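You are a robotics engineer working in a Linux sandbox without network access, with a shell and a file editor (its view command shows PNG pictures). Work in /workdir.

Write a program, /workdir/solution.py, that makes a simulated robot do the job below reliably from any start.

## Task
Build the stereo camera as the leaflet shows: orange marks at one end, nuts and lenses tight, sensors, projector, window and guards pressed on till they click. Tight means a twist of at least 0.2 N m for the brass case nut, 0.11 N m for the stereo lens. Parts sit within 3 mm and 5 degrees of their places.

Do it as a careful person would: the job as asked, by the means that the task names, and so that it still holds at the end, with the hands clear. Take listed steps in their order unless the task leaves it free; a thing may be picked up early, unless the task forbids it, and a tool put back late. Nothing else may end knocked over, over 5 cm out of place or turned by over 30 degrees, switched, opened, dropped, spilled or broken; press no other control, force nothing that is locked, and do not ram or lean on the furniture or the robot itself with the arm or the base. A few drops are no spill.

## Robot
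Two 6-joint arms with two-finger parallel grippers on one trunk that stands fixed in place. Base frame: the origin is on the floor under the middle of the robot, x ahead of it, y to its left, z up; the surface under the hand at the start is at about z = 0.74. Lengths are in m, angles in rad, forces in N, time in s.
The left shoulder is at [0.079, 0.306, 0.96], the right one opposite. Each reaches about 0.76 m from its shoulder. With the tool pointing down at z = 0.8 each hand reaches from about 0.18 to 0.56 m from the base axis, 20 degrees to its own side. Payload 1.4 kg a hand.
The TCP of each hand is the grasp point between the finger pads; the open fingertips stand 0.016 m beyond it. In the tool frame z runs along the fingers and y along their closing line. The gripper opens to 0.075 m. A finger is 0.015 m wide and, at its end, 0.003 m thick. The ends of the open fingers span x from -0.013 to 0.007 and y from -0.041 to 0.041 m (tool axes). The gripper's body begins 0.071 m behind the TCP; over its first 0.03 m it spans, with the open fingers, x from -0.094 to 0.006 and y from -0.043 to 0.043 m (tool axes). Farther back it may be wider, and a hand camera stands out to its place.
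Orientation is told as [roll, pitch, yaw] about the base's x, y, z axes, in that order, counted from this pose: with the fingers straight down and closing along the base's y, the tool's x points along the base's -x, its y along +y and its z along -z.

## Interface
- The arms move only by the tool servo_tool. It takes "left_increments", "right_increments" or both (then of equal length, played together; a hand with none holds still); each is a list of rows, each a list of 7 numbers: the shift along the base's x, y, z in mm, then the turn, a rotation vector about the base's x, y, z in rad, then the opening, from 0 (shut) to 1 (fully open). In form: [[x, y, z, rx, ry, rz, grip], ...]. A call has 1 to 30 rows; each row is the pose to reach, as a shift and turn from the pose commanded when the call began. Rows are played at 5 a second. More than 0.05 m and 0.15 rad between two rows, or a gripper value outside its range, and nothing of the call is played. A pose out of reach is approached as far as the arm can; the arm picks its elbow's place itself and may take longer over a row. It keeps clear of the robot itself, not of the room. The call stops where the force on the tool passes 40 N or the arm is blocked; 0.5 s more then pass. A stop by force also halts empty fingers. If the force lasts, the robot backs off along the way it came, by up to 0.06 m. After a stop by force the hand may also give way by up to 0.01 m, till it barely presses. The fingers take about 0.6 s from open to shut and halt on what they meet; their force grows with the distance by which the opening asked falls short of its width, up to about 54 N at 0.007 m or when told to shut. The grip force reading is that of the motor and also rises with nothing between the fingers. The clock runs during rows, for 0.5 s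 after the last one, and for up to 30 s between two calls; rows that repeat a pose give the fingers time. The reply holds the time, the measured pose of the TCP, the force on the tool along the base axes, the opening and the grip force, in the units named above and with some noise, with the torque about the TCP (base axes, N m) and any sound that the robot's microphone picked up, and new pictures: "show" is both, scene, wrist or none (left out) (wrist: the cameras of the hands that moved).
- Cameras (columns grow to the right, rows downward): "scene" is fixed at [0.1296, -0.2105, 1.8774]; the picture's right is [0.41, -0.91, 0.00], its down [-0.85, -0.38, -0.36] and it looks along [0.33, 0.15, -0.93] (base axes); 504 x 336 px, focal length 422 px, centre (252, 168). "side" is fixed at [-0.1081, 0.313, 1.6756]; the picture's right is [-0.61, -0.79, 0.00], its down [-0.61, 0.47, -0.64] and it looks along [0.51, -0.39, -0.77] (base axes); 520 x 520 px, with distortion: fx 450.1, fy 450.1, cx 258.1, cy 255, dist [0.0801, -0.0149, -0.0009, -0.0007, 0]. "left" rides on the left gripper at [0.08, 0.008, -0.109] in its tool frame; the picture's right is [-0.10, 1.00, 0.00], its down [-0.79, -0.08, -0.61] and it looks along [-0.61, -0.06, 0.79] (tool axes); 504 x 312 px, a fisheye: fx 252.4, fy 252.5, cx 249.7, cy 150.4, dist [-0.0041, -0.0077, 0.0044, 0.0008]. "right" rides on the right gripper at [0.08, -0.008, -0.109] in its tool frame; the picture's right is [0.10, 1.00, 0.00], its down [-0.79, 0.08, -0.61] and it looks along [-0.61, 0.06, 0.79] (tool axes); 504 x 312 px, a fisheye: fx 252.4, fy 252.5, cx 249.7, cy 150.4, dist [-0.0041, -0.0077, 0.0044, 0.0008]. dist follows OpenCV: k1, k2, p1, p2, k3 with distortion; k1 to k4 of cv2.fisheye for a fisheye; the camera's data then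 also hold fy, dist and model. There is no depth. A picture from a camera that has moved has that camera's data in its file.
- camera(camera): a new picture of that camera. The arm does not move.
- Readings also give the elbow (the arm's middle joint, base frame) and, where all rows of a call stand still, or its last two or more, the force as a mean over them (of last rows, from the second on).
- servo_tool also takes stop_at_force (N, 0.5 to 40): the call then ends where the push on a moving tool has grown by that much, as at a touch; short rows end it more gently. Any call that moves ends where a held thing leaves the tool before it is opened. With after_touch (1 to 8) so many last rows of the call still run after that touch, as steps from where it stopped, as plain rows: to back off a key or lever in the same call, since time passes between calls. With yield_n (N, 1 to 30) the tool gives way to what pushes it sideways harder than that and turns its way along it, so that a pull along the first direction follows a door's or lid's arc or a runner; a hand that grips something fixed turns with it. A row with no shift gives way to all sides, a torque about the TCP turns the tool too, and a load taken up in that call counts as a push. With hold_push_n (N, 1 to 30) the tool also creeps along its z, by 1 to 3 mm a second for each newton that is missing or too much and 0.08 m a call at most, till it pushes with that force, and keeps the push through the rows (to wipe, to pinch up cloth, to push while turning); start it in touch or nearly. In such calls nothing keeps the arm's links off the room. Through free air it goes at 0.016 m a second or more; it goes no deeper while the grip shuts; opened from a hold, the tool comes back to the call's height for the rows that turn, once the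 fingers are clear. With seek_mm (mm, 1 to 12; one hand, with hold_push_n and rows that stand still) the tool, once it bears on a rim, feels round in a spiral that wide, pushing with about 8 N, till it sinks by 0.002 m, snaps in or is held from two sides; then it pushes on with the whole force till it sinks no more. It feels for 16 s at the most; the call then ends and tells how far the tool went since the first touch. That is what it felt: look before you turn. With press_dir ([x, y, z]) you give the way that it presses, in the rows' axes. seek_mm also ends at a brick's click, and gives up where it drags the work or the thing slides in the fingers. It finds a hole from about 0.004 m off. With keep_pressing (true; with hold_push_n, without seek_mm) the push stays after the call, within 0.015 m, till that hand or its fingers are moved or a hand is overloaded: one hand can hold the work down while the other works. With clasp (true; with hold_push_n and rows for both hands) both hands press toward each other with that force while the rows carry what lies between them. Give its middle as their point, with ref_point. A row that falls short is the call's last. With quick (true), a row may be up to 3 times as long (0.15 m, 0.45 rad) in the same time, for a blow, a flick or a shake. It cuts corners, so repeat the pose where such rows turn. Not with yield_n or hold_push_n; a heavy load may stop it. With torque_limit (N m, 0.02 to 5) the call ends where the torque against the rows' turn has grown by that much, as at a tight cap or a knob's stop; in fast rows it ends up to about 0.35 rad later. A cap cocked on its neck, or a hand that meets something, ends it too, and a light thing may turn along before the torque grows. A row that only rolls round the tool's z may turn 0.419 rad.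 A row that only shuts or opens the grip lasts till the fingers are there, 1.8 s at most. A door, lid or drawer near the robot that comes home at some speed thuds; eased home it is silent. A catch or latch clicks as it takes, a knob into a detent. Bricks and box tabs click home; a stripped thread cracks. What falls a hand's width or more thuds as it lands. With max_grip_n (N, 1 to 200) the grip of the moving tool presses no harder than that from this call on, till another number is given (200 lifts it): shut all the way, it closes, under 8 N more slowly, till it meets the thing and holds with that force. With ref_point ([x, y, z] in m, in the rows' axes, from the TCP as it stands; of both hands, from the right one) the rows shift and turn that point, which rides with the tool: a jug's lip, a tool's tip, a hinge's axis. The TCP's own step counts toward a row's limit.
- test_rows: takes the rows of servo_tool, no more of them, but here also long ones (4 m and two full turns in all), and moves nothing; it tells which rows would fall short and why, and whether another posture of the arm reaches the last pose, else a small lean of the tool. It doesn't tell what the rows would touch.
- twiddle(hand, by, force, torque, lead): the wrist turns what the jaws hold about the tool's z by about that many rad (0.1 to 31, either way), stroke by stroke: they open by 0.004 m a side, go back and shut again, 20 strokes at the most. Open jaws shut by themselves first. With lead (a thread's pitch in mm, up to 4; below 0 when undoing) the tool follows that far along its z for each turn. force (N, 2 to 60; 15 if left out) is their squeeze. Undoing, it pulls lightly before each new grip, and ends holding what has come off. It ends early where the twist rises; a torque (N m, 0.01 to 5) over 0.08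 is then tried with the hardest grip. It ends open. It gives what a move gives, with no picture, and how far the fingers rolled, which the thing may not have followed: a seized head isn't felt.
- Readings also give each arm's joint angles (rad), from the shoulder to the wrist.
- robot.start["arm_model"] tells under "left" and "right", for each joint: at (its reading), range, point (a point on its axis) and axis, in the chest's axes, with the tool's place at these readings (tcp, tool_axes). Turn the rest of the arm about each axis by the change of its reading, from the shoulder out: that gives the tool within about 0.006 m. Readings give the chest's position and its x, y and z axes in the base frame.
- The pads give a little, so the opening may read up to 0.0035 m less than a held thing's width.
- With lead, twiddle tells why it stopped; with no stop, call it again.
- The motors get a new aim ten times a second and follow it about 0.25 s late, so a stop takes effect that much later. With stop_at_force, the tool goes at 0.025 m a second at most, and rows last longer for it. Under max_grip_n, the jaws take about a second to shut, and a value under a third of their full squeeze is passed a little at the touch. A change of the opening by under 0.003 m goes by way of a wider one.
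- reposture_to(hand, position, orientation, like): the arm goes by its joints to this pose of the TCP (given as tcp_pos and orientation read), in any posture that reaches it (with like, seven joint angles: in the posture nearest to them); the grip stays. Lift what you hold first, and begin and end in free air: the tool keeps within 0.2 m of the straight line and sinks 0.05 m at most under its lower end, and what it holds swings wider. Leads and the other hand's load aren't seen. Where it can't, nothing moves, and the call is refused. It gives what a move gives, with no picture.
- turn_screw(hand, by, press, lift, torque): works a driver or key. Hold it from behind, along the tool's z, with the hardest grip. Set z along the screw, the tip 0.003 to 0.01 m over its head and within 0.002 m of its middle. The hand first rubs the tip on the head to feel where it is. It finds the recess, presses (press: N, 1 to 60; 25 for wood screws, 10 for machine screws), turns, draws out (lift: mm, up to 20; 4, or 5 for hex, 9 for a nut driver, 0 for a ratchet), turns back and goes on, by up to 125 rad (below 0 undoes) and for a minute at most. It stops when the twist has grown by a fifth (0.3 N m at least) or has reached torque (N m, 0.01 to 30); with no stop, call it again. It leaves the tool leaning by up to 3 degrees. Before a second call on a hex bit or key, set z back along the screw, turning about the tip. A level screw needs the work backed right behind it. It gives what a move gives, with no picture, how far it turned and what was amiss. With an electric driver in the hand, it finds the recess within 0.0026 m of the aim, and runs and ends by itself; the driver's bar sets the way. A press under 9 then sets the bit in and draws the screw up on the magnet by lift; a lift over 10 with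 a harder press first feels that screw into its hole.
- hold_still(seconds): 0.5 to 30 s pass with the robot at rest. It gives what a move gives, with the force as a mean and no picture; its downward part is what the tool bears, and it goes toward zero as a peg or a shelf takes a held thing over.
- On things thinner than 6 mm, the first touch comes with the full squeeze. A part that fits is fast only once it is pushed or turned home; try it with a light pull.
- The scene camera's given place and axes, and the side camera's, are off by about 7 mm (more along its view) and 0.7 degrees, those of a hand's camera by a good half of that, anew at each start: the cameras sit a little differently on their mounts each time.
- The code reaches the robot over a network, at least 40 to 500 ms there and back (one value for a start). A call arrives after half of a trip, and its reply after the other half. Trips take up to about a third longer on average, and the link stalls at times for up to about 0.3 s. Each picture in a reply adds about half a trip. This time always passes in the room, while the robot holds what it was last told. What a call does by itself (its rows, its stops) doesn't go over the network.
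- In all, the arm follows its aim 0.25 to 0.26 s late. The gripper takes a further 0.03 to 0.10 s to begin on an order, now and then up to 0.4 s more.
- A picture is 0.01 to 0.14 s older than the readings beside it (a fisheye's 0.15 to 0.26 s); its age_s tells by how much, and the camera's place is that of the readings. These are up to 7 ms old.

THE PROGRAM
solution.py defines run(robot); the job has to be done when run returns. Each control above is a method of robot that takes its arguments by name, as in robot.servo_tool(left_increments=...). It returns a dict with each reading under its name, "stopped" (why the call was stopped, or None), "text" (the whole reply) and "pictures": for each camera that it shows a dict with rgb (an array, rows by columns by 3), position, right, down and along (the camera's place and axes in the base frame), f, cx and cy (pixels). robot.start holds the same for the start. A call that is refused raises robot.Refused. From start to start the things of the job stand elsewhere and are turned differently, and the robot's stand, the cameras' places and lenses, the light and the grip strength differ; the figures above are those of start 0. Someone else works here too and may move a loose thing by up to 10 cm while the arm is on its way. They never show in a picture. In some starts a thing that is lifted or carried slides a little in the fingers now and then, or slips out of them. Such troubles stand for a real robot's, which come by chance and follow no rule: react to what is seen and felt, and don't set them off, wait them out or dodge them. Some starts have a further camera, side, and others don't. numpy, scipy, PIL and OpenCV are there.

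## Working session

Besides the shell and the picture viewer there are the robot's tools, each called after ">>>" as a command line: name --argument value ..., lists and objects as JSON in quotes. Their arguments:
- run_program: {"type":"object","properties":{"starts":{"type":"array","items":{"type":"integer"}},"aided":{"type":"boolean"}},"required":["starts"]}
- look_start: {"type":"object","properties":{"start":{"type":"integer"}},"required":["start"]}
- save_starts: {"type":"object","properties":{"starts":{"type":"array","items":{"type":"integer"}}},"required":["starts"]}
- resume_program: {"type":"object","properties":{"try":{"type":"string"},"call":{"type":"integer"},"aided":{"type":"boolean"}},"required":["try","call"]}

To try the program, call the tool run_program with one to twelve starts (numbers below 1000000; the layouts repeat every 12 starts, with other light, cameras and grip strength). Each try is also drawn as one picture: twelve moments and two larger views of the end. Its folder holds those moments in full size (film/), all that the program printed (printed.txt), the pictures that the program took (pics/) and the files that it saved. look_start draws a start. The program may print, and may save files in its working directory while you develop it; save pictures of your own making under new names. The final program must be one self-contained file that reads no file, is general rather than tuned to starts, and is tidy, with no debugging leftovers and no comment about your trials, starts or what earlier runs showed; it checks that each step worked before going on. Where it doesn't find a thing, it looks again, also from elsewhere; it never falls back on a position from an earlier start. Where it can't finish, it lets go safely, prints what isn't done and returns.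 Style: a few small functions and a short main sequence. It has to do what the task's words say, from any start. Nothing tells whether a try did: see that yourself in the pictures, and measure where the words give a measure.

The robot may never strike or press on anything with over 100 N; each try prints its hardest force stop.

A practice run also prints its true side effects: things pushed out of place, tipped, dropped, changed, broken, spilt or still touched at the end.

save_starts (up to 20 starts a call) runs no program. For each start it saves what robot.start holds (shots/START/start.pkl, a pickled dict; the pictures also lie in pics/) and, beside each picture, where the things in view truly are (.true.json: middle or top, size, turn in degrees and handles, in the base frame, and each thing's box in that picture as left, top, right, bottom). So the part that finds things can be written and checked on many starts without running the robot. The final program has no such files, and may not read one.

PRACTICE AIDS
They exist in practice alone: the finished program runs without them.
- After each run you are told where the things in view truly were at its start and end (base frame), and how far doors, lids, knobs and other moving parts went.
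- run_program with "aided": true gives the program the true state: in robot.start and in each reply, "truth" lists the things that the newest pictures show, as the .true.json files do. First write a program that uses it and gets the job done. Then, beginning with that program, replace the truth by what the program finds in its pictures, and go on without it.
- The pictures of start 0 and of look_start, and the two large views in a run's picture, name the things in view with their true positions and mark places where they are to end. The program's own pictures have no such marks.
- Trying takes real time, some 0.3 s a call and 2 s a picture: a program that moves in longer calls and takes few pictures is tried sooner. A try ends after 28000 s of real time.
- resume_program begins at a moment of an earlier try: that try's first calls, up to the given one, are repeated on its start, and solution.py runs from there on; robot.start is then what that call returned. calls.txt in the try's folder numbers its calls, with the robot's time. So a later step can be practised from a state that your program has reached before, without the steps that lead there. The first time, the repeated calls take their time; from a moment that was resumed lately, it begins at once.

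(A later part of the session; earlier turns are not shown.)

```bash
cd /workdir && sed -n 1,520p solution.py
```

```text
"""Builds the stereo camera of the leaflet with two soft arms, guided by their hand cameras.

The parts are found by laying simple models of them on the pictures. One filter keeps track of them and of the errors
in the arms' readings, so that a held part can be lined up with its seat by sight. STEPS lists the leaflet's steps;
each is checked by sight, by its click or by its torque before the next one begins.
"""
import collections
import contextlib
import itertools
import math
import re

import cv2
import numpy as np
from scipy.linalg import block_diag
from scipy.spatial.transform import Rotation

MM = 0.001
TABLE_Z = 0.74
SIDE = {"left": 1, "right": -1}
UP = np.array([0.0, 0.0, 1.0])
FULL_OPENING = 0.075


class Trouble(Exception):
    """Something didn't work out; another try may mend it."""


class Moved(Trouble):
    """Things don't lie as they were believed to."""


class Slipped(Trouble):
    """A held part has left the fingers."""


# ---------------------------------------------------------------- poses

def rotation(vector):
    return cv2.Rodrigues(np.asarray(vector, float))[0]


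def rotation_vector(R):
    return Rotation.from_matrix(R).as_rotvec()


def pose(R, position):
    T = np.eye(4)
    T[:3, :3], T[:3, 3] = R, position
    return T


def upright(position, yaw=0.0):
    return pose(rotation(UP * yaw), position)


def shifted(T, shift):
    T = T.copy()
    T[..., :3, 3] += shift
    return T


def inverse(T):
    return pose(T[:3, :3].T, -T[:3, :3].T @ T[:3, 3])


def apply(T, points):
    return np.asarray(points) @ T[:3, :3].T + T[:3, 3]


def twist(step):
    return pose(rotation(step[3:]), step[:3])


def untwist(T):
    return np.r_[T[:3, 3], rotation_vector(T[:3, :3])]


def adjoint(T):
    """Carries a small motion (shift, turn) from T's own frame to the outer one."""
    R = T[:3, :3]
    return np.block([[R, np.cross(T[:3, 3], R.T).T], [np.zeros((3, 3)), R]])


def yaw_of(T):
    return math.atan2(T[1, 0], T[0, 0])


def lean_of(T):
    return math.acos(np.clip(T[2, 2], -1, 1))


def wrapped(angle, period=2 * math.pi):
    return (angle + period / 2) % period - period / 2


def difference(A, B):
    """The shift and turn, in the base's axes, that lead from pose A to pose B."""
    return np.r_[B[:3, 3] - A[:3, 3], rotation_vector(B[:3, :3] @ A[:3, :3].T)]


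def stepped(T, step):
    return pose(rotation(step[3:]) @ T[:3, :3], T[:3, 3] + step[:3])


def slid(T, toward):
    """The pose that comes nearest to another by sliding and turning on the level."""
    return stepped(T, difference(T, toward) * [1, 1, 0, 0, 0, 1])


def tool_pose(position, yaw, tilt):
    """Fingers down, then tilted away from the hand camera about their level closing line."""
    yaw, tilt = np.broadcast_arrays(yaw, tilt)
    c, s, ct, st = np.cos(yaw), np.sin(yaw), np.cos(tilt), np.sin(tilt)
    T = np.zeros(yaw.shape + (4, 4))
    T[..., :3, 0] = np.stack([-c * ct, -s * ct, -st], -1)
    T[..., :3, 1] = np.stack([-s, c, 0 * c], -1)
    T[..., :3, 2] = np.stack([c * st, s * st, -ct], -1)
    T[..., 3, 3] = 1
    return shifted(T, position)


# ---------------------------------------------------------------- the arms' kinematics

JOINT_LOW = np.array([-2.56, -1.51, 0.33, -1.51, 0.06, -2.03])
JOINT_HIGH = np.array([3.0, 2.04, 3.03, 1.51, 3.08, 2.03])
JOINT_MARGIN = np.array([0.1, 0.1, 0, 0.16, 0.1, 0.1])  # by this much a joint may meet its end before it reads so
JOINT_HOME = np.array([0, 0, 1, 1, 1, 0]) * math.pi / 2
JOINT_POINTS = np.array([[0, 0, 0], [20, 0, 0], [20, 0, 264], [265, 0, 324], [265, 0, 250], [265, 0, 250]]) * MM
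UPPER_ARM, FOREARM, STRAIGHT_ELBOW = 0.264, math.hypot(0.245, 0.06), math.atan2(0.06, 0.245)
TOOL_DOWN = np.diag([-1.0, 1.0, -1.0])


def shoulder(hand):
    return np.array([0.06, 0.3 * SIDE[hand], 0.96])


def bearing(hand, position):
    """The direction in which the arm reaches out to a position."""
    offset = position - shoulder(hand)
    return math.atan2(offset[1], offset[0])


def forward(hand, joints):
    """The tool's pose, and the small motion that each joint gives it."""
    side = SIDE[hand]
    axes = np.array([[0, 0, -side], [0, 1, 0], [0, 1, 0], [0, 1, 0], [side, 0, 0], [0, 0, side]], float)
    T, points, turned_axes = upright(shoulder(hand)), [], []
    for point, axis, angle in zip(JOINT_POINTS, axes, joints - JOINT_HOME):
        points.append(apply(T, point))
        turned_axes.append(T[:3, :3] @ axis)
        R = rotation(axis * angle)
        T = T @ pose(R, point - R @ point)
    return T @ pose(TOOL_DOWN, [0.221, 0, 0.0837]), np.hstack([np.cross(points, turned_axes), turned_axes]).T


def backward(hand, T):
    """Joint angles for one or many tool poses; the elbow is straight where they lie too far."""
    side, x, z = SIDE[hand], T[..., :3, 0], T[..., :3, 2]
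    wrist = T[..., :3, 3] - 0.1663 * z - 0.044 * x - shoulder(hand)
    swing = np.arctan2(wrist[..., 1], wrist[..., 0])
    c, s = np.cos(swing), np.sin(swing)
    tilt = np.arctan2(z[..., 0] * c + z[..., 1] * s, -z[..., 2])
    out = wrist[..., 0] * c + wrist[..., 1] * s - 0.02 - 0.074 * np.sin(tilt)
    up = wrist[..., 2] + 0.074 * np.cos(tilt)
    cosine = (out ** 2 + up ** 2 - UPPER_ARM ** 2 - FOREARM ** 2) / (2 * UPPER_ARM * FOREARM)
    bend = np.arccos(np.clip(cosine, -1, 1))
    lift = np.arctan2(out, up) - np.arctan2(FOREARM * np.sin(bend), UPPER_ARM + FOREARM * np.cos(bend))
    elbow = bend + STRAIGHT_ELBOW
    sway = math.pi / 2 + side * np.arcsin(np.clip(z[..., 1] * c - z[..., 0] * s, -1, 1))
    sway_axis = np.stack([c * np.cos(tilt), s * np.cos(tilt), np.sin(tilt)], -1)
    roll = side * np.arctan2((np.cross(sway_axis, x) * z).sum(-1), -(sway_axis * x).sum(-1))
    return np.stack([-side * swing, lift, elbow, math.pi - tilt - lift - elbow, sway, roll], -1)


# ---------------------------------------------------------------- what the things look like

TABLE_GREY, BEIGE, BLACK, LILAC = (165, 165, 165), (215, 212, 200), (45, 45, 48), (135, 135, 165)
ORANGE, GREEN, BLUE, RED = (225, 110, 50), (45, 110, 60), (20, 70, 140), (205, 40, 35)
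GOLD, CREAM, STEEL, WHITE = (200, 160, 55), (205, 198, 175), (180, 180, 180), (200, 200, 195)
STUD_X, LENS_X, SINK_X = 116, 62, 30


def box(x, y, half_x, half_y, bottom, top, colour, edges="tbs"):
    """Sizes in mm; edges names those worth looking for: top, bottom, sides."""
    return False, (x, y, half_x, half_y, bottom, top), colour, edges


def cylinder(x, radius, bottom, top, colour, edges="tbs"):
    return True, (x, 0, radius, radius, bottom, top), colour, edges


def disc(x, radius, height, colour):
    return cylinder(x, radius, height - 0.05, height + 0.05, colour, "t")


class Model:
    """A thing as upright boxes and cylinders, with the origin in the middle of its foot."""

    def __init__(self, *shapes):
        rounds, sizes, colours, self.edge_kinds = zip(*shapes)
        self.round, self.colour = np.array(rounds), np.array(colours, float)
        self.middle, self.half, self.heights = np.split(np.array(sizes) * MM, 3, axis=1)
        self.extent = (np.abs(self.middle) + self.half).max(0)
        self.height = self.heights.max()
        self.radius = math.hypot(*self.extent, self.height / 2)
        self.rims = [self._rim(i) for i in range(len(shapes))]
        self.outline = np.array([[*point, z] for (rim, _), heights in zip(self.rims, self.heights)
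                                 for point in rim[::4] for z in heights])
        levels = [MM] if self.extent[0] > 0.1 else [MM, self.height]
        self.footprint = np.array(list(itertools.product(*(np.linspace(-e, e, int(e / 0.006) + 2) for e in self.extent), levels)))

    def middle_at(self, T):
        return apply(T, UP * self.height / 2)

    def resting(self, quarters, yaw=0.0):
        """Its pose over the origin when it stands (0), lies on its side (1) or is upside down (2)."""
        R = rotation(UP * yaw) @ rotation([0, quarters * math.pi / 2, 0])
        return pose(R, UP * (self.extent[0] if quarters == 1 else self.height / 2) - R @ UP * self.height / 2)

    def _rim(self, i):
        half = self.half[i]
        if self.round[i]:
            angles = np.linspace(0, 2 * math.pi, max(16, int(half[0] * 4700)), endpoint=False)
            c, s = np.cos(angles), np.sin(angles)
            return self.middle[i] + half * np.c_[c, s], np.c_[-s, c]
        points, directions = [], []
        for along, sign in itertools.product(np.eye(2), (-1, 1)):
            length = half @ along
            steps = np.linspace(-1, 1, int(np.clip(length / MM, 3, 60))) * max(length - 1.5 * MM, length / 2)
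            points.append(self.middle[i] + np.outer(steps, along) + sign * half * (1 - along))
            directions.append(np.tile(along, (len(steps), 1)))
        return np.vstack(points), np.vstack(directions)

    def _posts(self, i, eye):
        if not self.round[i]:
            return self.middle[i] + self.half[i] * np.array([[1, 1], [1, -1], [-1, 1], [-1, -1]])
        x, y = eye[:2] - self.middle[i]
        angles = math.atan2(y, x) + np.array([1, -1]) * math.acos(min(1, self.half[i, 0] / math.hypot(x, y, 1e-9)))
        return self.middle[i] + self.half[i] * np.c_[np.cos(angles), np.sin(angles)]

    def edges(self, eye):
        """Points on the edges, the edges' directions and the shapes that they belong to."""
        rows = []
        for i, (kinds, (bottom, top), (rim, along)) in enumerate(zip(self.edge_kinds, self.heights, self.rims)):
            ones = np.ones(len(rim))
            rows += [np.c_[rim, z * ones, along, 0 * ones, i * ones] for k, z in (("t", top), ("b", bottom)) if k in kinds]
            if "s" in kinds:
                levels = np.linspace(bottom, top, max(2, int((top - bottom) * 750)) + 2)[1:-1]
                rows.append([[*post, z, *UP, i] for post in self._posts(i, eye) for z in levels])
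        rows = np.vstack(rows)
        return rows[:, :3], rows[:, 3:6], rows[:, 6].astype(int)

    def cast(self, eye, rays, up=UP):
        """For each ray the depth (9 for a miss), the shape and the colour that it hits, with the light coming from up."""
        rays = np.where(np.abs(rays) < 1e-9, 1e-9, rays)
        low, high = ((z - eye[2]) / rays[:, 2:] for z in self.heights.T)
        offset = self.middle - eye[:2]
        (mid_x, span_x), (mid_y, span_y) = (
            (offset[:, k] / rays[:, k, None], self.half[:, k] / np.abs(rays[:, k, None])) for k in (0, 1))
        flat, toward = (rays[:, :2] ** 2).sum(1, keepdims=True), rays[:, :2] @ offset.T
        square = toward ** 2 - flat * ((offset ** 2).sum(1) - self.half[:, 0] ** 2)
        root = np.sqrt(np.maximum(square, 0))
        enter = np.where(self.round, np.where(square > 0, (toward - root) / flat, 9), np.maximum(mid_x - span_x, mid_y - span_y))
        leave = np.where(self.round, (toward + root) / flat, np.minimum(mid_x + span_x, mid_y + span_y))
        depth = np.maximum(enter, np.minimum(low, high))
        depth = np.where((depth > 0) & (depth <= np.minimum(leave, np.maximum(low, high))), depth, 9)
        shape, depth = depth.argmin(1), depth.min(1)
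        outward = (eye[:2] + depth[:, None] * rays[:, :2] - self.middle[shape]) / self.half[shape]
        outward = np.where(self.round[shape, None], outward, np.trunc(1.001 * outward))
        facing = np.where(enter[np.arange(len(rays)), shape] == depth, outward @ up[:2].round(), -np.sign(rays[:, 2]) * up[2].round())
        colour = self.colour[shape] * (0.7 + 0.3 * np.sqrt(facing.clip(0, 1)))[:, None]
        return depth, np.where(depth < 9, shape, -1), np.where(depth[:, None] < 9, colour, TABLE_GREY)

    def distance(self, points):
        """How far points lie from the thing; below zero inside it."""
        offset = np.abs(points[..., None, :2] - self.middle)
        beside = np.where(self.round, np.hypot(offset[..., 0], offset[..., 1]) - self.half[:, 0], (offset - self.half).max(-1))
        z = points[..., None, 2]
        return np.maximum(beside, np.maximum(z - self.heights[:, 1], self.heights[:, 0] - z)).min(-1)


ENDS = (-1, 1)
LONG_KINDS = ("plate", "shell", "board")
CORNERS = list(itertools.product(ENDS, ENDS))
MODELS = {
    "plate": Model(
        box(0, 0, 153.6, 39.5, 0, 6, BEIGE, "t"), box(0, 0, 132, 28, 6.4, 14.3, BLACK),
        box(0, 0, 94.8, 13.75, 14.3, 17.3, LILAC, "t"), box(-105.1, 0, 6.75, 23.8, 14.3, 14.5, ORANGE, "t"),
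        *[cylinder(e * STUD_X, 6.6, 14.3, 17.1, STEEL, "t") for e in ENDS],
        *[cylinder(e * STUD_X, 3, 17.1, 60, (130, 130, 130), "s") for e in ENDS],
        *[box(e * 123.5, f * 32.3, 9, 3.3, 6, 12.2, BEIGE, "t") for e, f in CORNERS],
        *[box(e * 136.4, f * 26, 3.3, 9.6, 6, 12.2, BEIGE, "t") for e, f in CORNERS]),
    "board": Model(
        box(0, 0, 125, 22, 0.8, 2, GREEN, "tb"), box(-102.8, 0, 6.4, 22, 2, 2.1, ORANGE, "t"),
        *[box(x, 0, half, half, 2, 7.3, CREAM, "t") for x, half in ((0, 7.6), (-LENS_X, 5.6), (LENS_X, 5.6))],
        *[box(e * SINK_X, 0, 7.8, 14, 2, 18, (125, 125, 128), "s") for e in ENDS]),
    "shell": Model(
        box(0, 0, 132, 28, 1, 30.5, BLUE), box(-96.5, 0, 6.4, 24.7, 30.5, 30.7, ORANGE, "t"),
        *[cylinder(e * LENS_X, 17.4, 30.5, 38, STEEL, "t") for e in ENDS],
        *[disc(e * LENS_X, 12.9, 38, (50, 60, 80)) for e in ENDS]),
    "sensor": Model(
        box(0, 0, 13.8, 13.8, 0, 14.5, BLACK), box(0, 0, 8.9, 8.9, 14.5, 16.1, GOLD, "t"),
        box(0, 0, 6.5, 6.5, 16.1, 16.2, (70, 135, 140), "t"), box(0, 0, 6, 6, -0.05, 0, (25, 25, 25), "")),
    "projector": Model(
        cylinder(0, 14.3, 0, 16.1, RED), cylinder(0, 8.2, 16.1, 18.7, RED, "t"), disc(0, 5.9, 19.1, (60, 60, 60)),
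        cylinder(0, 9.5, -0.05, 0, (165, 25, 20), "")),
    "spacer": Model(cylinder(0, 6.9, 0, 20.9, WHITE), *[disc(0, 3.6, z, (70, 68, 60)) for z in (0, 20.9)]),
    "nut": Model(
        cylinder(0, 11.8, 5.3, 14.7, GOLD), cylinder(0, 8.3, 0, 5.3, GOLD, "bs"), *[disc(0, 3.2, z, (90, 65, 15)) for z in (0, 14.7)]),
    "window": Model(cylinder(0, 14, 4.8, 16, BLACK), cylinder(0, 8.7, 0, 4.8, BLACK, "bs"), disc(0, 13, 16.8, (118, 72, 74))),
    "lens": Model(
        cylinder(0, 15, 5.7, 39, BLACK), cylinder(0, 11.5, 0, 5.7, (110, 110, 110), "bs"), disc(0, 13.8, 39.5, (95, 95, 105))),
    "guard": Model(
        cylinder(0, 21, 0, 45.2, (200, 200, 200), "bs"), cylinder(0, 21, 45.2, 47.9, (55, 55, 55), "tb"),
        disc(0, 14.5, 48.1, (100, 100, 100)), disc(0, 18, 0, (120, 120, 120))),
}

# One finger's outline in the tool frame, y counted from its pad: down the outer side, round the tip, up the inner side.
FINGER = np.array([
    [6.6, 16.5, -32.8], [6.7, 10.2, -17.7], [6.6, 7.5, -10.7], [6.6, 4.7, 5.4], [6.8, 2.6, 16], [6, 0, 16],
    [-4.1, 0, 15.8], [-15.1, 0, 4.4], [-24.9, 0.5, -6.5], [-44.6, 1.8, -28.3]]) * MM
PAD = np.array([-2.5, 0, 10]) * MM  # where the pads bear
FINGER_ROOT = np.array([[-90, 2, -71], [6.6, 0, -75], [6.6, 30, -75], [6.6, 29, -58]]) * MM


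def on_both_fingers(points, opening):
    one = points + [0, opening / 2, 0]
    return np.stack([one, one * [1, -1, 1]])


# ---------------------------------------------------------------- pictures

# Edge points of a model, their pixels and normals, the colour step across them, and whether that may be reversed.
Edges = collections.namedtuple("Edges", "points pixels normals contrast either_way")


class Picture:
    """One picture of a hand camera with its fisheye lens, and a mask of where the hand's own fingers are in the way."""

    def __init__(self, data, camera):
        self.rgb, self.camera, self.up, self.lens = data["rgb"], camera, camera.pose[2, :3], data["dist"]
        self.focal, self.centre = np.array([data["f"], data["fy"]]), np.array([data["cx"], data["cy"]])
        self.light = cv2.GaussianBlur((self.rgb / np.float32(160)) ** 2, (0, 0), 0.6)
        self.hidden = np.zeros(self.rgb.shape[:2], np.uint8)

    def _distortion(self, angle):
        k, square = self.lens, angle ** 2
        return 1 + square * (k[0] + square * (k[1] + square * (k[2] + square * k[3])))

    def project(self, points):
        """Pixels of points that are given in the camera's frame."""
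        radius = np.hypot(points[..., :1], points[..., 1:2]) + 1e-12
        angle = np.arctan2(radius, points[..., 2:])
        return points[..., :2] / radius * angle * self._distortion(angle) * self.focal + self.centre

    def rays(self, pixels):
        flat = (np.asarray(pixels, float) - self.centre) / self.focal
        angle = radius = np.linalg.norm(flat, axis=-1, keepdims=True) + 1e-12
        for _ in range(5):
            angle = radius / self._distortion(angle)
        return np.concatenate([flat / radius * np.sin(angle), np.cos(angle)], -1)

    def hide_fingers(self, opening):
        tool = inverse(self.camera.local)
        for outline in on_both_fingers(np.vstack([FINGER, FINGER_ROOT]), opening):
            ring = np.linspace(outline, np.roll(outline, 1, 0), 6).reshape(-1, 3)
            cv2.fillConvexPoly(self.hidden, cv2.convexHull(self.project(apply(tool, ring)).round().astype(np.int32)), 1)
        self.hidden[235:, 130:370] = 1
        self.hidden = cv2.dilate(self.hidden, np.ones((5, 5)))

    def shows(self, pixels):
        rows, columns = self.hidden.shape
        x, y = pixels.round().astype(int).T
        inside = (x > 3) & (x < columns - 4) & (y > 3) & (y < rows - 4)
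        return inside & (self.hidden[y * inside, x * inside] == 0)

    def normals(self, T, points, directions):
        pixels = self.project(apply(T, points))
        along = self.project(apply(T, points + directions * 1e-4)) - pixels
        return pixels, along[:, ::-1] * [-1, 1] / (np.linalg.norm(along, axis=1, keepdims=True) + 1e-12)

    def sensitivity(self, T, points):
        """The points' pixels, and how these move with a small motion of the thing at T."""
        pixels = self.project(apply(T, points))
        return pixels, np.stack([self.project(apply(T @ twist(e * 1e-5), points)) - pixels for e in np.eye(6)], -1) / 1e-5

    def find_edges(self, edges, reach):
        """Along each normal, the offset and strength of the nearest step of the expected colour."""
        steps = np.arange(-reach - 1, reach + 1.01, 0.5)
        places = (edges.pixels[:, None] + steps[:, None] * edges.normals[:, None]).astype(np.float32)
        profile = cv2.remap(self.light, places, None, cv2.INTER_CUBIC, borderMode=cv2.BORDER_REPLICATE)
        profile = 80 * (profile * edges.contrast[:, None] / np.sqrt(np.abs(profile.mean((1, 2), keepdims=True)) + 0.02)).sum(2)
        slope, steps = profile[:, 2:] - profile[:, :-2], steps[2:-2]
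        slope[edges.either_way] = np.abs(slope[edges.either_way])
        before, here, after = slope[:, :-2], slope[:, 1:-1], slope[:, 2:]
        merit = np.where((here >= before) & (here > after) & (here > 4), np.sqrt(np.abs(here)) * np.exp(-(steps / reach) ** 2), 0)
        best = np.arange(len(merit)), merit.argmax(1)
        fraction = (before - after)[best] / np.minimum((before - 2 * here + after)[best], -1e-6)
        return steps[best[1]] + np.clip(fraction / 4, -0.5, 0.5), here[best] * (merit[best] > 0)

    def search(self, edges, reach, turns):
        """The edges' pixels after the shift and turn that lay them best on the picture."""
        _, pixels, normals, contrast, either_way = edges
        smooth = cv2.GaussianBlur(self.rgb.astype(np.float32), (0, 0), 1.2)
        gradient = np.stack([cv2.Sobel(smooth, -1, 1, 0, scale=1 / 8), cv2.Sobel(smooth, -1, 0, 1, scale=1 / 8)], 2)
        gradient[self.hidden > 0] = 0
        some = np.linspace(0, len(pixels) - 1, min(len(pixels), 200)).astype(int)
        grid = np.arange(-reach, reach + 0.1, 2)
        shifts, middle = np.stack(np.meshgrid(grid, grid), -1).reshape(-1, 1, 2), pixels.mean(0)
        best_score, best = -1, pixels
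        for turn in turns:
            R = rotation(UP * turn)[:2, :2]
            turned, across = (pixels - middle) @ R.T + middle, normals[some] @ R.T
            x, y = np.moveaxis((turned[some] + shifts).round().astype(int).clip(0, np.array(smooth.shape[1::-1]) - 1), -1, 0)
            gx, gy = np.einsum("snkc,nc->ksn", gradient[y, x], contrast[some].astype(np.float32))
            edge = gx * across[:, 0] + gy * across[:, 1]
            edge = np.maximum(np.where(either_way[some], np.abs(edge), edge) - np.abs(gx * across[:, 1] - gy * across[:, 0]), 0)
            scores = (edge / (edge + 6)).mean(1)
            if scores.max() > best_score:
                best_score, best = scores.max(), turned + shifts[scores.argmax()]
        return best


def visible_edges(picture, model, T, others):
    """The model's edges that show with some contrast when it is at T in the camera's frame."""
    eye, up = inverse(T)[:3, 3], picture.up @ T[:3, :3]
    points, directions, owners = model.edges(eye)
    pixels, normals = picture.normals(T, points, directions)
    points, directions, pixels, normals, owners = (a[picture.shows(pixels)] for a in (points, directions, pixels, normals, owners))
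    rays = picture.rays(pixels + np.array([-0.15, 0.15, -1.6, 1.6])[:, None, None] * normals).reshape(-1, 3) @ T[:3, :3]
    depth, shape, colour = model.cast(eye, rays, up)
    for other, relative in others:
        other_depth, _, other_colour = other.cast(apply(relative, eye), rays @ relative[:3, :3].T, relative[:3, :3] @ up)
        nearer = other_depth < depth
        depth[nearer], shape[nearer], colour[nearer] = other_depth[nearer], -1, other_colour[nearer]
    depth, shape, colour = (a.reshape(4, len(points), *a.shape[1:]) for a in (depth, shape, colour))
    step = colour[1] - colour[0]
    size = np.linalg.norm(step, axis=1)
    keep = ((size > 30) & (shape[:2] == owners).any(0)
            & (depth[:2].min(0) > np.linalg.norm(points - eye, axis=1) - 2 * MM - 4 * MM * directions[:, 2])
            & (np.linalg.norm(colour[2:] - colour[:2], axis=2).max(0) < 0.45 * size))
    hue = step[keep] - 0.5 * step[keep].mean(1, keepdims=True)
    return Edges(points[keep], pixels[keep], normals[keep], hue / np.linalg.norm(hue, axis=1, keepdims=True), size[keep] < 100)


def finger_edges(picture, opening, T):
    """The same for the two dark fingers of the hand that carries the camera."""
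    counts = [10, 10, 8, 8, 3, 4, 6, 8, 10]
    outline = np.vstack([np.linspace(a, b, n + 2)[1:-1] for a, b, n in zip(FINGER, FINGER[1:], counts)])
    directions = on_both_fingers(np.repeat(np.diff(FINGER, axis=0), counts, 0), 0) * [[[1]], [[-1]]]
    points = on_both_fingers(outline, opening).reshape(-1, 3)
    pixels, normals = picture.normals(T, points, directions.reshape(-1, 3))
    return Edges(points, pixels, normals, np.full(points.shape, 3 ** -0.5), np.zeros(len(points), bool))


class Match:
    """Lays a thing's edges on a picture, starting from an expected pose in the camera with this covariance."""

    def __init__(self, picture, edges_at, expected, covariance):
        self.picture, self.edges_at, self.expected, self.prior = picture, edges_at, expected, np.linalg.inv(covariance)
        self.T, self.count, self.score = expected, 0, 0.0
        edges = edges_at(expected)
        self.in_view = len(edges.points)
        if self.in_view < 12:
            return
        motion = picture.sensitivity(expected, edges.points)[1]
        self.doubt, twisting = (np.sqrt(np.einsum("nki,ij,nkj->n", part, covariance, part).mean())
                                for part in (motion, motion - motion.mean(0)))
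        if self.doubt > 2.5:
            self._seek(edges, self.doubt, twisting)
        for reach in (4, 3, 2, 1.5, 1.5)[0 if self.doubt > 2.5 else 1:]:
            self._snap(reach)
        if self.doubt > 2.5 and self.score < 0.85 and self.in_view > 150:
            first = vars(self).copy()
            if self.doubt > 4 and self.count > 100:
                self._seek(edges_at(self.T), max(self.doubt, 10), twisting)
            for reach in (8, 6, 4, 3, 2, 1.5, 1.5):
                self._snap(reach)
            if self.count < 1.15 * first["count"] or self.score < first["score"] + 0.08:
                vars(self).update(first)

    def _solve(self, motion, misses, weights):
        self.information, pull = (motion.T * weights) @ motion, (motion.T * weights) @ misses
        step = np.linalg.solve(self.information + self.prior, pull - self.prior @ untwist(inverse(self.expected) @ self.T))
        self.T, self.pull = self.T @ twist(step), pull - self.information @ step

    def _seek(self, edges, doubt, twisting):
        size = edges.pixels.std(0)
        turn = min(0.1, 1.5 * twisting / np.linalg.norm(size))
        turns = np.linspace(-turn, turn, 1 + 2 * min(3, int(turn * size.max() / 1.5))) * (turn * size.max() > 1.5)
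        targets = self.picture.search(edges, min(2 * round(doubt + 1), 40), turns)
        for _ in range(2):
            pixels, motion = self.picture.sensitivity(self.T, edges.points)
            self._solve(motion.reshape(-1, 6), (targets - pixels).ravel(), 2 / len(pixels))

    def _snap(self, reach):
        edges = self.edges_at(self.T)
        points, pixels, normals = edges[:3]
        if len(points) < 12:
            self.count, self.score = 0, 0.0
            return
        offsets, strength = self.picture.find_edges(edges, reach)
        targets = pixels + offsets[:, None] * normals
        for _ in range(3):
            pixels, motion = self.picture.sensitivity(self.T, points)
            misses = ((targets - pixels) * normals).sum(1)
            weights = 4 * strength / (strength + 10) / (1 + (misses / (0.3 * reach)) ** 2) ** (1 if reach > 2 else 2)
            self._solve((motion * normals[:, :, None]).sum(1), misses, weights)
        agrees = (strength > 0) & (np.abs(misses) < 0.8)
        self.points, self.count, self.score = points[agrees], agrees.sum(), agrees.mean()


# ---------------------------------------------------------------- what is believed, and how surely

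def spread(shift, turn, frame=np.eye(4)):
    """The covariance of a pose, from deviations in mm and mrad along and about the axes of a frame."""
    root = adjoint(frame) * np.r_[np.broadcast_to(shift, 3), np.broadcast_to(turn, 3)] * MM
    return root @ root.T
```

```bash
cd /workdir && wc -l dev/src/*.py && cat dev/src/h_job.py
```

```text
  173 dev/src/a_geometry.py
  156 dev/src/b_shapes.py
  182 dev/src/c_vision.py
  243 dev/src/d_belief.py
  159 dev/src/e_arm.py
  146 dev/src/e_find.py
  186 dev/src/f_plan.py
  294 dev/src/g_cell.py
  408 dev/src/h_job.py
 1947 total


# ---------------------------------------------------------------- picking up and setting down

STOP_YAWS = {"board": range(0, 360, 15), "shell": range(0, 360, 15), "sensor": [0, 30, 60]}


def straddle(cell, arm, thing, tool):
    """Brings the open fingers down round a thing from above it, to the pose that tool() gives."""
    top = apply(thing.pose, thing.model.outline)[:, 2].max() - apply(tool(), FINGER)[:, 2].min()

    def over(up):
        return shifted(tool(), UP * up)

    arm.glide(over(top + 0.012), rest=3, look=True)
    if cell.look(arm).get(thing) == 0 and thing.parent is None and not thing.quarters:
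        cell.forget(thing)
        raise Moved(f"the {thing.kind} is no longer where it lay")
    arm.settle(lambda: over(top + 0.006), 1.5 * MM)
    arm.nudge(difference(arm.pose, over(0.005)))
    arm.nudge(difference(arm.pose, over(0)), rest=3, look=True)
    cell.look(arm)
    arm.settle(tool, 2 * MM, 2)
    if np.linalg.norm(apply(arm.pose, PAD) - apply(tool(), PAD)) > 7 * MM:
        raise Trouble(f"the fingers don't get round the {thing.kind}")


def pick_up(cell, carry):
    """Takes a loose thing and lifts it."""
    _, thing, arm, grip, taking, leaving = carry
    planned, arm.opening = thing.position, min(FULL_OPENING, grip.width + 16 * MM)
    cell.visit(arm, shifted(thing.pose @ taking, UP * HOVER))
    if not (cell.scan(arm).get(thing) or thing.quarters) or thing not in cell.things:
        cell.forget(thing)
        raise Moved(f"the {thing.kind} is no longer where it lay")
    tool, others = thing.pose @ taking, cell.others(thing)
    if np.linalg.norm(thing.position - planned) > 0.02 or clearance(hand_points(grip.width + 5 * MM), tool, others) < 0:
        raise Moved(f"the {thing.kind} doesn't lie as it seemed to")
    arm.opening = min(FULL_OPENING, roomy_opening(tool, grip.width, 4 * MM, others))
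    straddle(cell, arm, thing, lambda: thing.pose @ taking)
    arm.set_opening(0, 3, max_grip_n=200)
    if abs(arm.width + MM - grip.width) > 3 * MM:
        arm.set_opening(grip.width + 16 * MM, 2)
        cell.forget(thing)
        raise Trouble(f"the fingers didn't close on the {thing.kind}")
    arm.hold(thing, taking, leaving)
    arm.glide(shifted(arm.pose, UP * 0.04), speed=0.07, rest=3, look=True)
    cell.look(arm)


def let_go(cell, arm):
    """Opens round the held thing, which then counts as loose, and lifts the hand clear."""
    thing, opening = arm.held, roomy_opening(arm.pose, arm.held_width + MM, 2.5 * MM, cell.others(arm.held))
    arm.held = None
    arm.glide(arm.pose, speed=0.02, push=1.5, rest=1)
    thing.hand_to(None)
    arm.set_opening(opening, 3)
    if arm.width < opening - 1.2 * MM:  # the fingers press on the part's neighbours, and would lift them
        arm.set_opening(arm.width - 0.5 * MM, 3)
    arm.glide(shifted(arm.pose, UP * 0.05), rest=3, look=True)


def set_down(cell, arm, place):
    """Puts the held thing on the table."""
    thing = arm.held

    def over(up):
        return shifted(place, UP * up) @ inverse(thing.local)

    cell.visit(arm, over(HOVER))
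    cell.scan(arm)
    if min(clearance(thing.model.footprint, place, cell.others(thing)) - 5 * MM,
           clearance(hand_points(arm.width), over(0), cell.others(thing)) + MM) < 0:
        raise Moved("something lies where the part was to be set down")
    arm.glide(over(0.015), rest=3, look=True)
    cell.look(arm)
    arm.glide(over(0), speed=0.04, push=2.5, rest=3)
    let_go(cell, arm)
    thing.put(None, slid(place, thing.pose), on_table(3, 30, place))
    if cell.look(arm).get(thing) == 0:
        cell.fallen.add(thing.kind)


def put_aside(cell, arm):
    """Sets the held thing down at a near free place."""
    thing = arm.held
    quarters = np.argmin([(thing.model.resting(k) @ inverse(thing.local))[2, 2] for k in range(3)]) if thing.kind in cell.fallen else 0
    for _ in range(3):
        places = cell.free_places(thing, range(0, 360, 15), quarters)
        tools = places @ inverse(thing.local)
        distances = np.linalg.norm(tools[:, :3, 3] - arm.pose[:3, 3], axis=1)
        value = merit(arm, tools, arm.held_width + 12 * MM, cell.others(thing)) - distances
        with contextlib.suppress(Moved):
            return set_down(cell, arm, places[value.argmax()])
    raise Trouble("there is no place to set the part down")


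def way_up(cell, holds):
    """Where to carry a fallen part to have it a quarter turn nearer to upright, or first to where that can be done."""
    goals, stops = (cell.free_places(holds.thing, range(0, 360, 30) if k == 1 else [0], k, 0.05)
                    for k in holds.thing.quarters - np.array([1, 0]))
    last = holds.rate(goals, 12 * MM, holds.obstacles)[0]
    value = np.minimum(holds.first, last).max(0)
    if value.max() > 0.25:
        return goals[np.argmax(value + 0.2 * last.max(0) - holds.detour(goals))]
    return holds.stopover(stops, last.max(1, keepdims=True))[1]


def next_carry(cell, seat):
    """The best way to take a part toward its seat, and the place on the table where it has to stop, if any."""
    things = cell.loose(seat.step.kind)
    things = [thing for thing in things if seat.is_under(thing)] or [thing for thing in things if not thing.quarters] or things
    options = [Holds(cell.arms, thing, cell.others(thing)) for thing in things]
    carry, holds = max(((holds.carry(*holds.rate_seat(seat)), holds) for holds in options), key=lambda pair: pair[0].merit)
    if carry.thing.quarters:
        place = way_up(cell, holds)
    elif carry.merit < 0.3:
        value, place = holds.stopover(cell.free_places(carry.thing, STOP_YAWS.get(seat.step.kind, [0])), holds.rate_seat(seat)[0])
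        place = place if value > carry.merit + 0.15 else None
    else:
        place = None
    return (carry, None) if place is None else (holds.carry(*holds.rate_place(place)), place)


def fetch(cell, seat):
    """Gets a part into a hand that can take it to the seat, by way of stops on the table if need be."""
    kind = seat.step.kind
    for _ in range(10):
        cell.find(kind)
        carry, place = next_carry(cell, seat)
        if carry.merit < -0.3:
            cell.forget(carry.thing)
            raise Trouble(f"the {kind} is out of reach")
        try:
            pick_up(cell, carry)
            if place is None:
                return carry.arm
            set_down(cell, carry.arm, place)
        except Moved:
            cell.fallen.add(kind)
            free_hands(cell)
    raise Trouble(f"the {kind} can't be picked up")


def free_hands(cell):
    for arm in cell.arms:
        if arm.held:
            with contextlib.suppress(Slipped):
                put_aside(cell, arm)
        for thing in cell.things[:]:
            if thing.parent is arm:
                cell.forget(thing)


# ---------------------------------------------------------------- fitting a part

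# A part's seat lies at x and z on its base; on the way down the part has to pass rims this high above it (mm).
Step = collections.namedtuple("Step", "kind base x z rims turns clicks torque", defaults=([0], False, None))
WIGGLE, SWEEP = [0, -0.12, 0.12, 0], np.linspace(-0.8, 0.8, 13)
STEPS = [
    Step("board", "plate", 0, 17.3, [42.7]),
    *[Step("sensor", "board", e * LENS_X, 1.7, [5.6], [0, 0.05, -0.05, 0], True) for e in ENDS],
    Step("projector", "board", 0, 1.7, [5.6], SWEEP, True),
    *[Step("spacer", "plate", e * STUD_X, 19.3, [40.7], WIGGLE) for e in ENDS],
    Step("shell", "plate", 0, 14.3, [20]),
    *[Step("nut", "plate", e * STUD_X, 44.5, [15.5], WIGGLE, torque=0.2) for e in ENDS],
    *[Step("lens", "shell", e * LENS_X, 32.6, [5.6], WIGGLE, torque=0.11) for e in ENDS],
    Step("window", "shell", 0, 25.7, [4.8], WIGGLE, True),
    *[Step("guard", "shell", e * LENS_X, 30.5, [41, 7.5], WIGGLE, True) for e in ENDS],
]
THREAD_LENGTH = {"nut": 5.3 * MM, "lens": 3.2 * MM}
# Tries to get past a rim: how far beside the seat to aim (mm), and how hard to land (N).
LANDINGS = [(0, 0, 3), (0, 0, 4), (0, 0, 6), (1.2, 0, 4), (-1.2, 0, 4), (0, 1.2, 4), (0, -1.2, 4)]
SEAT_VIEWS = np.array([[-0.04, 0.04, 0.14, -0.2, 0.2], [-0.03, 0.05, 0.11, -0.8, 0.35]])  # from the seat


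class Seat:
    """The place of one step's part on what is built so far."""

    def __init__(self, cell, step):
        self.step, self.base, self.long = step, cell.the(step.base), step.kind in LONG_KINDS
        self.local, self.thread = upright([step.x * MM, 0, step.z * MM]), THREAD_LENGTH.get(step.kind, 0)
        self.holes = np.array([[e * STUD_X * MM, 0, 0] for e in ENDS]) * self.long
        self.hover = HOVER + 0.012 * self.long

    @property
    def pose(self):
        return self.base.pose @ self.local

    def offsets(self, thing):
        """How far the thing's holes are from their places."""
        return apply(inverse(self.pose) @ thing.pose, self.holes) - self.holes

    def height(self, thing):
        return self.offsets(thing)[:, 2].max()

    def is_under(self, thing, tolerance=0.015):
        return np.abs(self.offsets(thing)[:, :2]).max() < tolerance

    def tool(self, thing, up, turn=0.0, aside=(0, 0)):
        """Where the hand holds the thing this high over the seat."""
        return self.pose @ upright([*aside, up], turn) @ inverse(thing.local)

    def assume(self, thing, up):
        """Takes the thing to sit this high over the seat, within the play that it has there."""
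        thing.put(self.base, shifted(self.local, UP * up), spread([0.7, 0.7, 0.3], [2, 2, 6 if self.long else 30]))


def try_entry(cell, arm, seat, rim, turns, aside, push):
    """Lines the held part up just over a rim, lands it, and twists it there. Returns whether it sank in."""
    thing, goal = arm.held, lambda up: seat.tool(thing, rim + up, turns[0], aside)
    arm.glide(goal(0.008))
    arm.glide(goal(0.003), rest=3, look=True)
    cell.look(arm)
    arm.settle(lambda: goal(0.004), MM if seat.long else 0.6 * MM, 7, apply(thing.local, seat.holes))
    start = seat.offsets(thing)[:, 2].mean()
    bias = difference(arm.command_for(goal(start - rim)), arm.command) * [1, 1, 0, 1, 1, 1]

    def command(up, turn, force):
        return stepped(arm.command_for(seat.tool(thing, up, turn, aside), force), bias)

    path = [command(up, turns[0], 0) for up in np.linspace(start, rim - MM, 4)[1:]]
    path += [command(rim - MM, turns[0], force) for force in range(1, push + 1)]
    for turn in [*turns[1:], None]:
        arm.play(path + path[-1:] * 2, look=True)
        cell.look(arm)
        sunk = seat.height(thing) < max(rim - 1.8 * MM, seat.thread + 1.7 * MM)
        if sunk and seat.is_under(thing, 4 * MM) or arm.clicked or seat.thread and abs(arm.torque) > 0.3:
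            return True
        if sunk:
            break
        if turn is not None:
            bias[:2] += 0.6 * (apply(seat.pose, [*aside, 0]) - thing.position)[:2]
            path = straight(arm.command, command(rim - MM, turn, 0.8 * push), 1, 0.06)
    return False


def push_home(cell, arm, seat):
    """Slides the entered part down and presses it, harder and harder if it is to click."""
    thing, clicks = arm.held, seat.step.clicks
    relief = np.clip(0.4 * arm.torque, -0.08, 0.08) * clicks  # turns a twisted part back to the middle of its play
    turn = 0 if seat.long or thing.kind == "sensor" else yaw_of(inverse(seat.pose) @ thing.pose) + relief
    if seat.height(thing) > seat.thread + 0.006:
        arm.glide(seat.tool(thing, seat.thread + 0.002, turn), speed=0.03)
    for push in (5, 8, 12, 16, 20) if clicks else (2.5, 5):
        arm.glide(seat.tool(thing, seat.thread, turn), speed=0.04, push=push, rest=3, look=True)
        cell.look(arm)
        if arm.adrift or (arm.clicked if clicks else seat.height(thing) < seat.thread + (3.5 if seat.long else 2.2) * MM):
            break
    if push > 3 and not arm.adrift:
        arm.glide(arm.pose, speed=0.03, push=3, rest=1)


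def hover_over(cell, arm, seat):
    """Holds the part over its seat. Where it hides all that is built, the hand first looks past it."""
    cell.visit(arm, seat.tool(arm.held, seat.hover))
    found = cell.look(arm)
    if not found.get(seat.base) and not found.get(cell.the("plate")):
        arm.glide(shifted(seat.tool(arm.held, seat.hover), [-0.06, 0, 0]), rest=3, look=True)
        cell.look(arm)
        arm.glide(seat.tool(arm.held, seat.hover), rest=2)


def insert(cell, arm, seat):
    """Brings the held part onto its seat."""
    thing, rims = arm.held, [rim * MM for rim in seat.step.rims]
    turns = [turn for turn in seat.step.turns if abs(turn) < 0.3 or ease(arm, seat.tool(thing, rims[0] + 0.008, turn)) > 0
             and clearance(hand_points(arm.held_width + 3 * MM), seat.tool(thing, 0, turn), cell.others(thing)) > 0]
    hover_over(cell, arm, seat)
    arm.clicked, misfits = False, 0
    for count, (x, y, push) in enumerate(LANDINGS):
        aside, push = np.array([x, y]) * MM * (1.6 if seat.long else 1), min(push, 4) if seat.long else push
        if arm.adrift:
            rims = [rim * MM for rim in seat.step.rims]
            hover_over(cell, arm, seat)
        while try_entry(cell, arm, seat, rims[0], turns, aside, push):
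            if len(rims) > 1:
                rims.pop(0)
                continue
            push_home(cell, arm, seat)
            if arm.clicked or not seat.step.clicks:
                return
            misfits += 1
            break
        if misfits > 1 or count > 1 and len(turns) < len(seat.step.turns):
            break
        turns.reverse()
    raise Trouble(f"the {thing.kind} doesn't go onto its seat")


def screw_down(cell, thing, seat, torque):
    """Turns a nut or lens, stroke by stroke, until it resists with this torque. Returns how far the hand turned it."""
    arm, tilt, first, last = widest_stroke(cell.arms, thing.kind, seat.pose[:3, 3], cell.others(thing))
    grip, turned = GRIPS[thing.kind][0], 0.0

    def at(yaw):
        return shifted(grip.tool(yaw, tilt), thing.position - UP * min(0, seat.height(thing)))

    arm.opening = grip.width + 9 * MM
    cell.visit(arm, shifted(at(first), UP * (thing.model.height - grip.tips + 0.015)))
    cell.look(arm)
    straddle(cell, arm, thing, lambda: at(first))
    while turned < 60:
        arm.set_opening(0, 1, max_grip_n=50 if thing.kind == "nut" else 35)
        yaws = np.linspace(first, last, 1 + math.ceil((first - last) / 0.135))
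        if abs(arm.width + MM - grip.width) < 4 * MM:
            arm.follow(map(at, yaws[1:]), push=3 if turned < 5 else 1.5, rest=1, torque_limit=torque)
        turned += first - stance_of(arm.hand, arm.pose)[3]
        thing.loosen(spread([0.1, 0.1, 1], 1))
        slipped = abs(arm.width + MM - grip.width) > 4 * MM
        if slipped or arm.adrift:
            arm.set_opening(grip.width + 9 * MM, 2, max_grip_n=200)
            if slipped:
                raise Trouble(f"the fingers didn't hold the {thing.kind}")
            return turned
        arm.glide(arm.pose)
        arm.opening = grip.width + 9 * MM
        back = [last, last, *(last + (first - last) * gently((first - last) / 0.27))]
        arm.follow(map(at, back), rest=2, quick=True, look=True, max_grip_n=200)
        cell.look(arm)
        arm.settle(lambda: at(first), 3 * MM, 2)
    raise Trouble(f"the {thing.kind} turns without getting tight")


def tighten(cell, thing, seat):
    """Screws the part down until, taken anew, it hardly yields to well over its torque."""
    for _ in range(5):
        if screw_down(cell, thing, seat, seat.step.torque + 0.1) < 0.7 and seat.height(thing) < 2.5 * MM:
            return seat.assume(thing, 0)
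    raise Trouble(f"the {thing.kind} doesn't get tight")


def is_seated(cell, arm, thing, seat, least=0.0):
    """Whether the part is seen on its seat, by at least this score. In doubt, it is looked at from other sides."""
    spot = seat.pose[:3, 3]
    far, near = ((arm, shifted(mirrored(arm, view), spot)) for view in SEAT_VIEWS)
    for view in [far, near] if seat.long else [None, near, *cell.vantages(spot)]:
        seat.assume(thing, seat.thread)
        found = cell.view_from(*view, cell.look) if view else cell.look(arm)
        if (found.get(thing) or 0) > least and np.abs(seat.offsets(thing) - UP * seat.thread).max() < 2.5 * MM:
            seat.assume(thing, seat.thread)
            return True
    thing.hand_to(None)
    if (found.get(thing) or 0) <= least:
        cell.forget(thing)
    return False


def place_part(cell, seat):
    """Fetches a part and leaves it on its seat."""
    arm = fetch(cell, seat)
    thing, least = arm.held, 0.0
    try:
        insert(cell, arm, seat)
        let_go(cell, arm)
    except Slipped:
        if not seat.is_under(thing):
            raise
        least = 0.75
    if not is_seated(cell, arm, thing, seat, least):
        raise Trouble(f"the {thing.kind} doesn't sit on its seat")
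    if seat.step.clicks and not arm.clicked:
        thing.hand_to(None)
        raise Trouble(f"the {thing.kind} hasn't clicked")
    thing.fast = True
    return thing


def persist(cell, kind, action, *arguments):
    """Does something, and after a mishap begins it anew with empty hands, in another way if there is one."""
    for arm in cell.arms:
        arm.mishaps.clear()
    for tries_left in range(5, -1, -1):
        try:
            free_hands(cell)
            if tries_left == 3 and cell.the("plate"):
                for arm in cell.arms:
                    cell.locate(arm)
            return action(cell, *arguments)
        except Trouble as trouble:
            cell.fallen.add(kind)
            if not isinstance(trouble, Slipped):
                cell.busy.mishaps.append(cell.busy.pose)
            if not tries_left:
                raise


def fit(cell, step):
    """Carries out one step of the leaflet."""
    seat = Seat(cell, step)
    thing = persist(cell, step.kind, place_part, seat)
    if step.torque:
        persist(cell, step.kind, tighten, thing, seat)


def run(robot):
    cell, steps = Cell(robot), list(STEPS)
    try:
        persist(cell, "plate", Cell.get_bearings)
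        while steps:
            fit(cell, steps[0])
            steps.pop(0)
    except (Trouble, robot.Refused) as trouble:
        print(f"Stopped, as {trouble}. Not fitted: {', '.join(step.kind for step in steps)}.")
    with contextlib.suppress(Trouble, robot.Refused):
        free_hands(cell)
        for arm in cell.arms:
            cell.park(arm)
```

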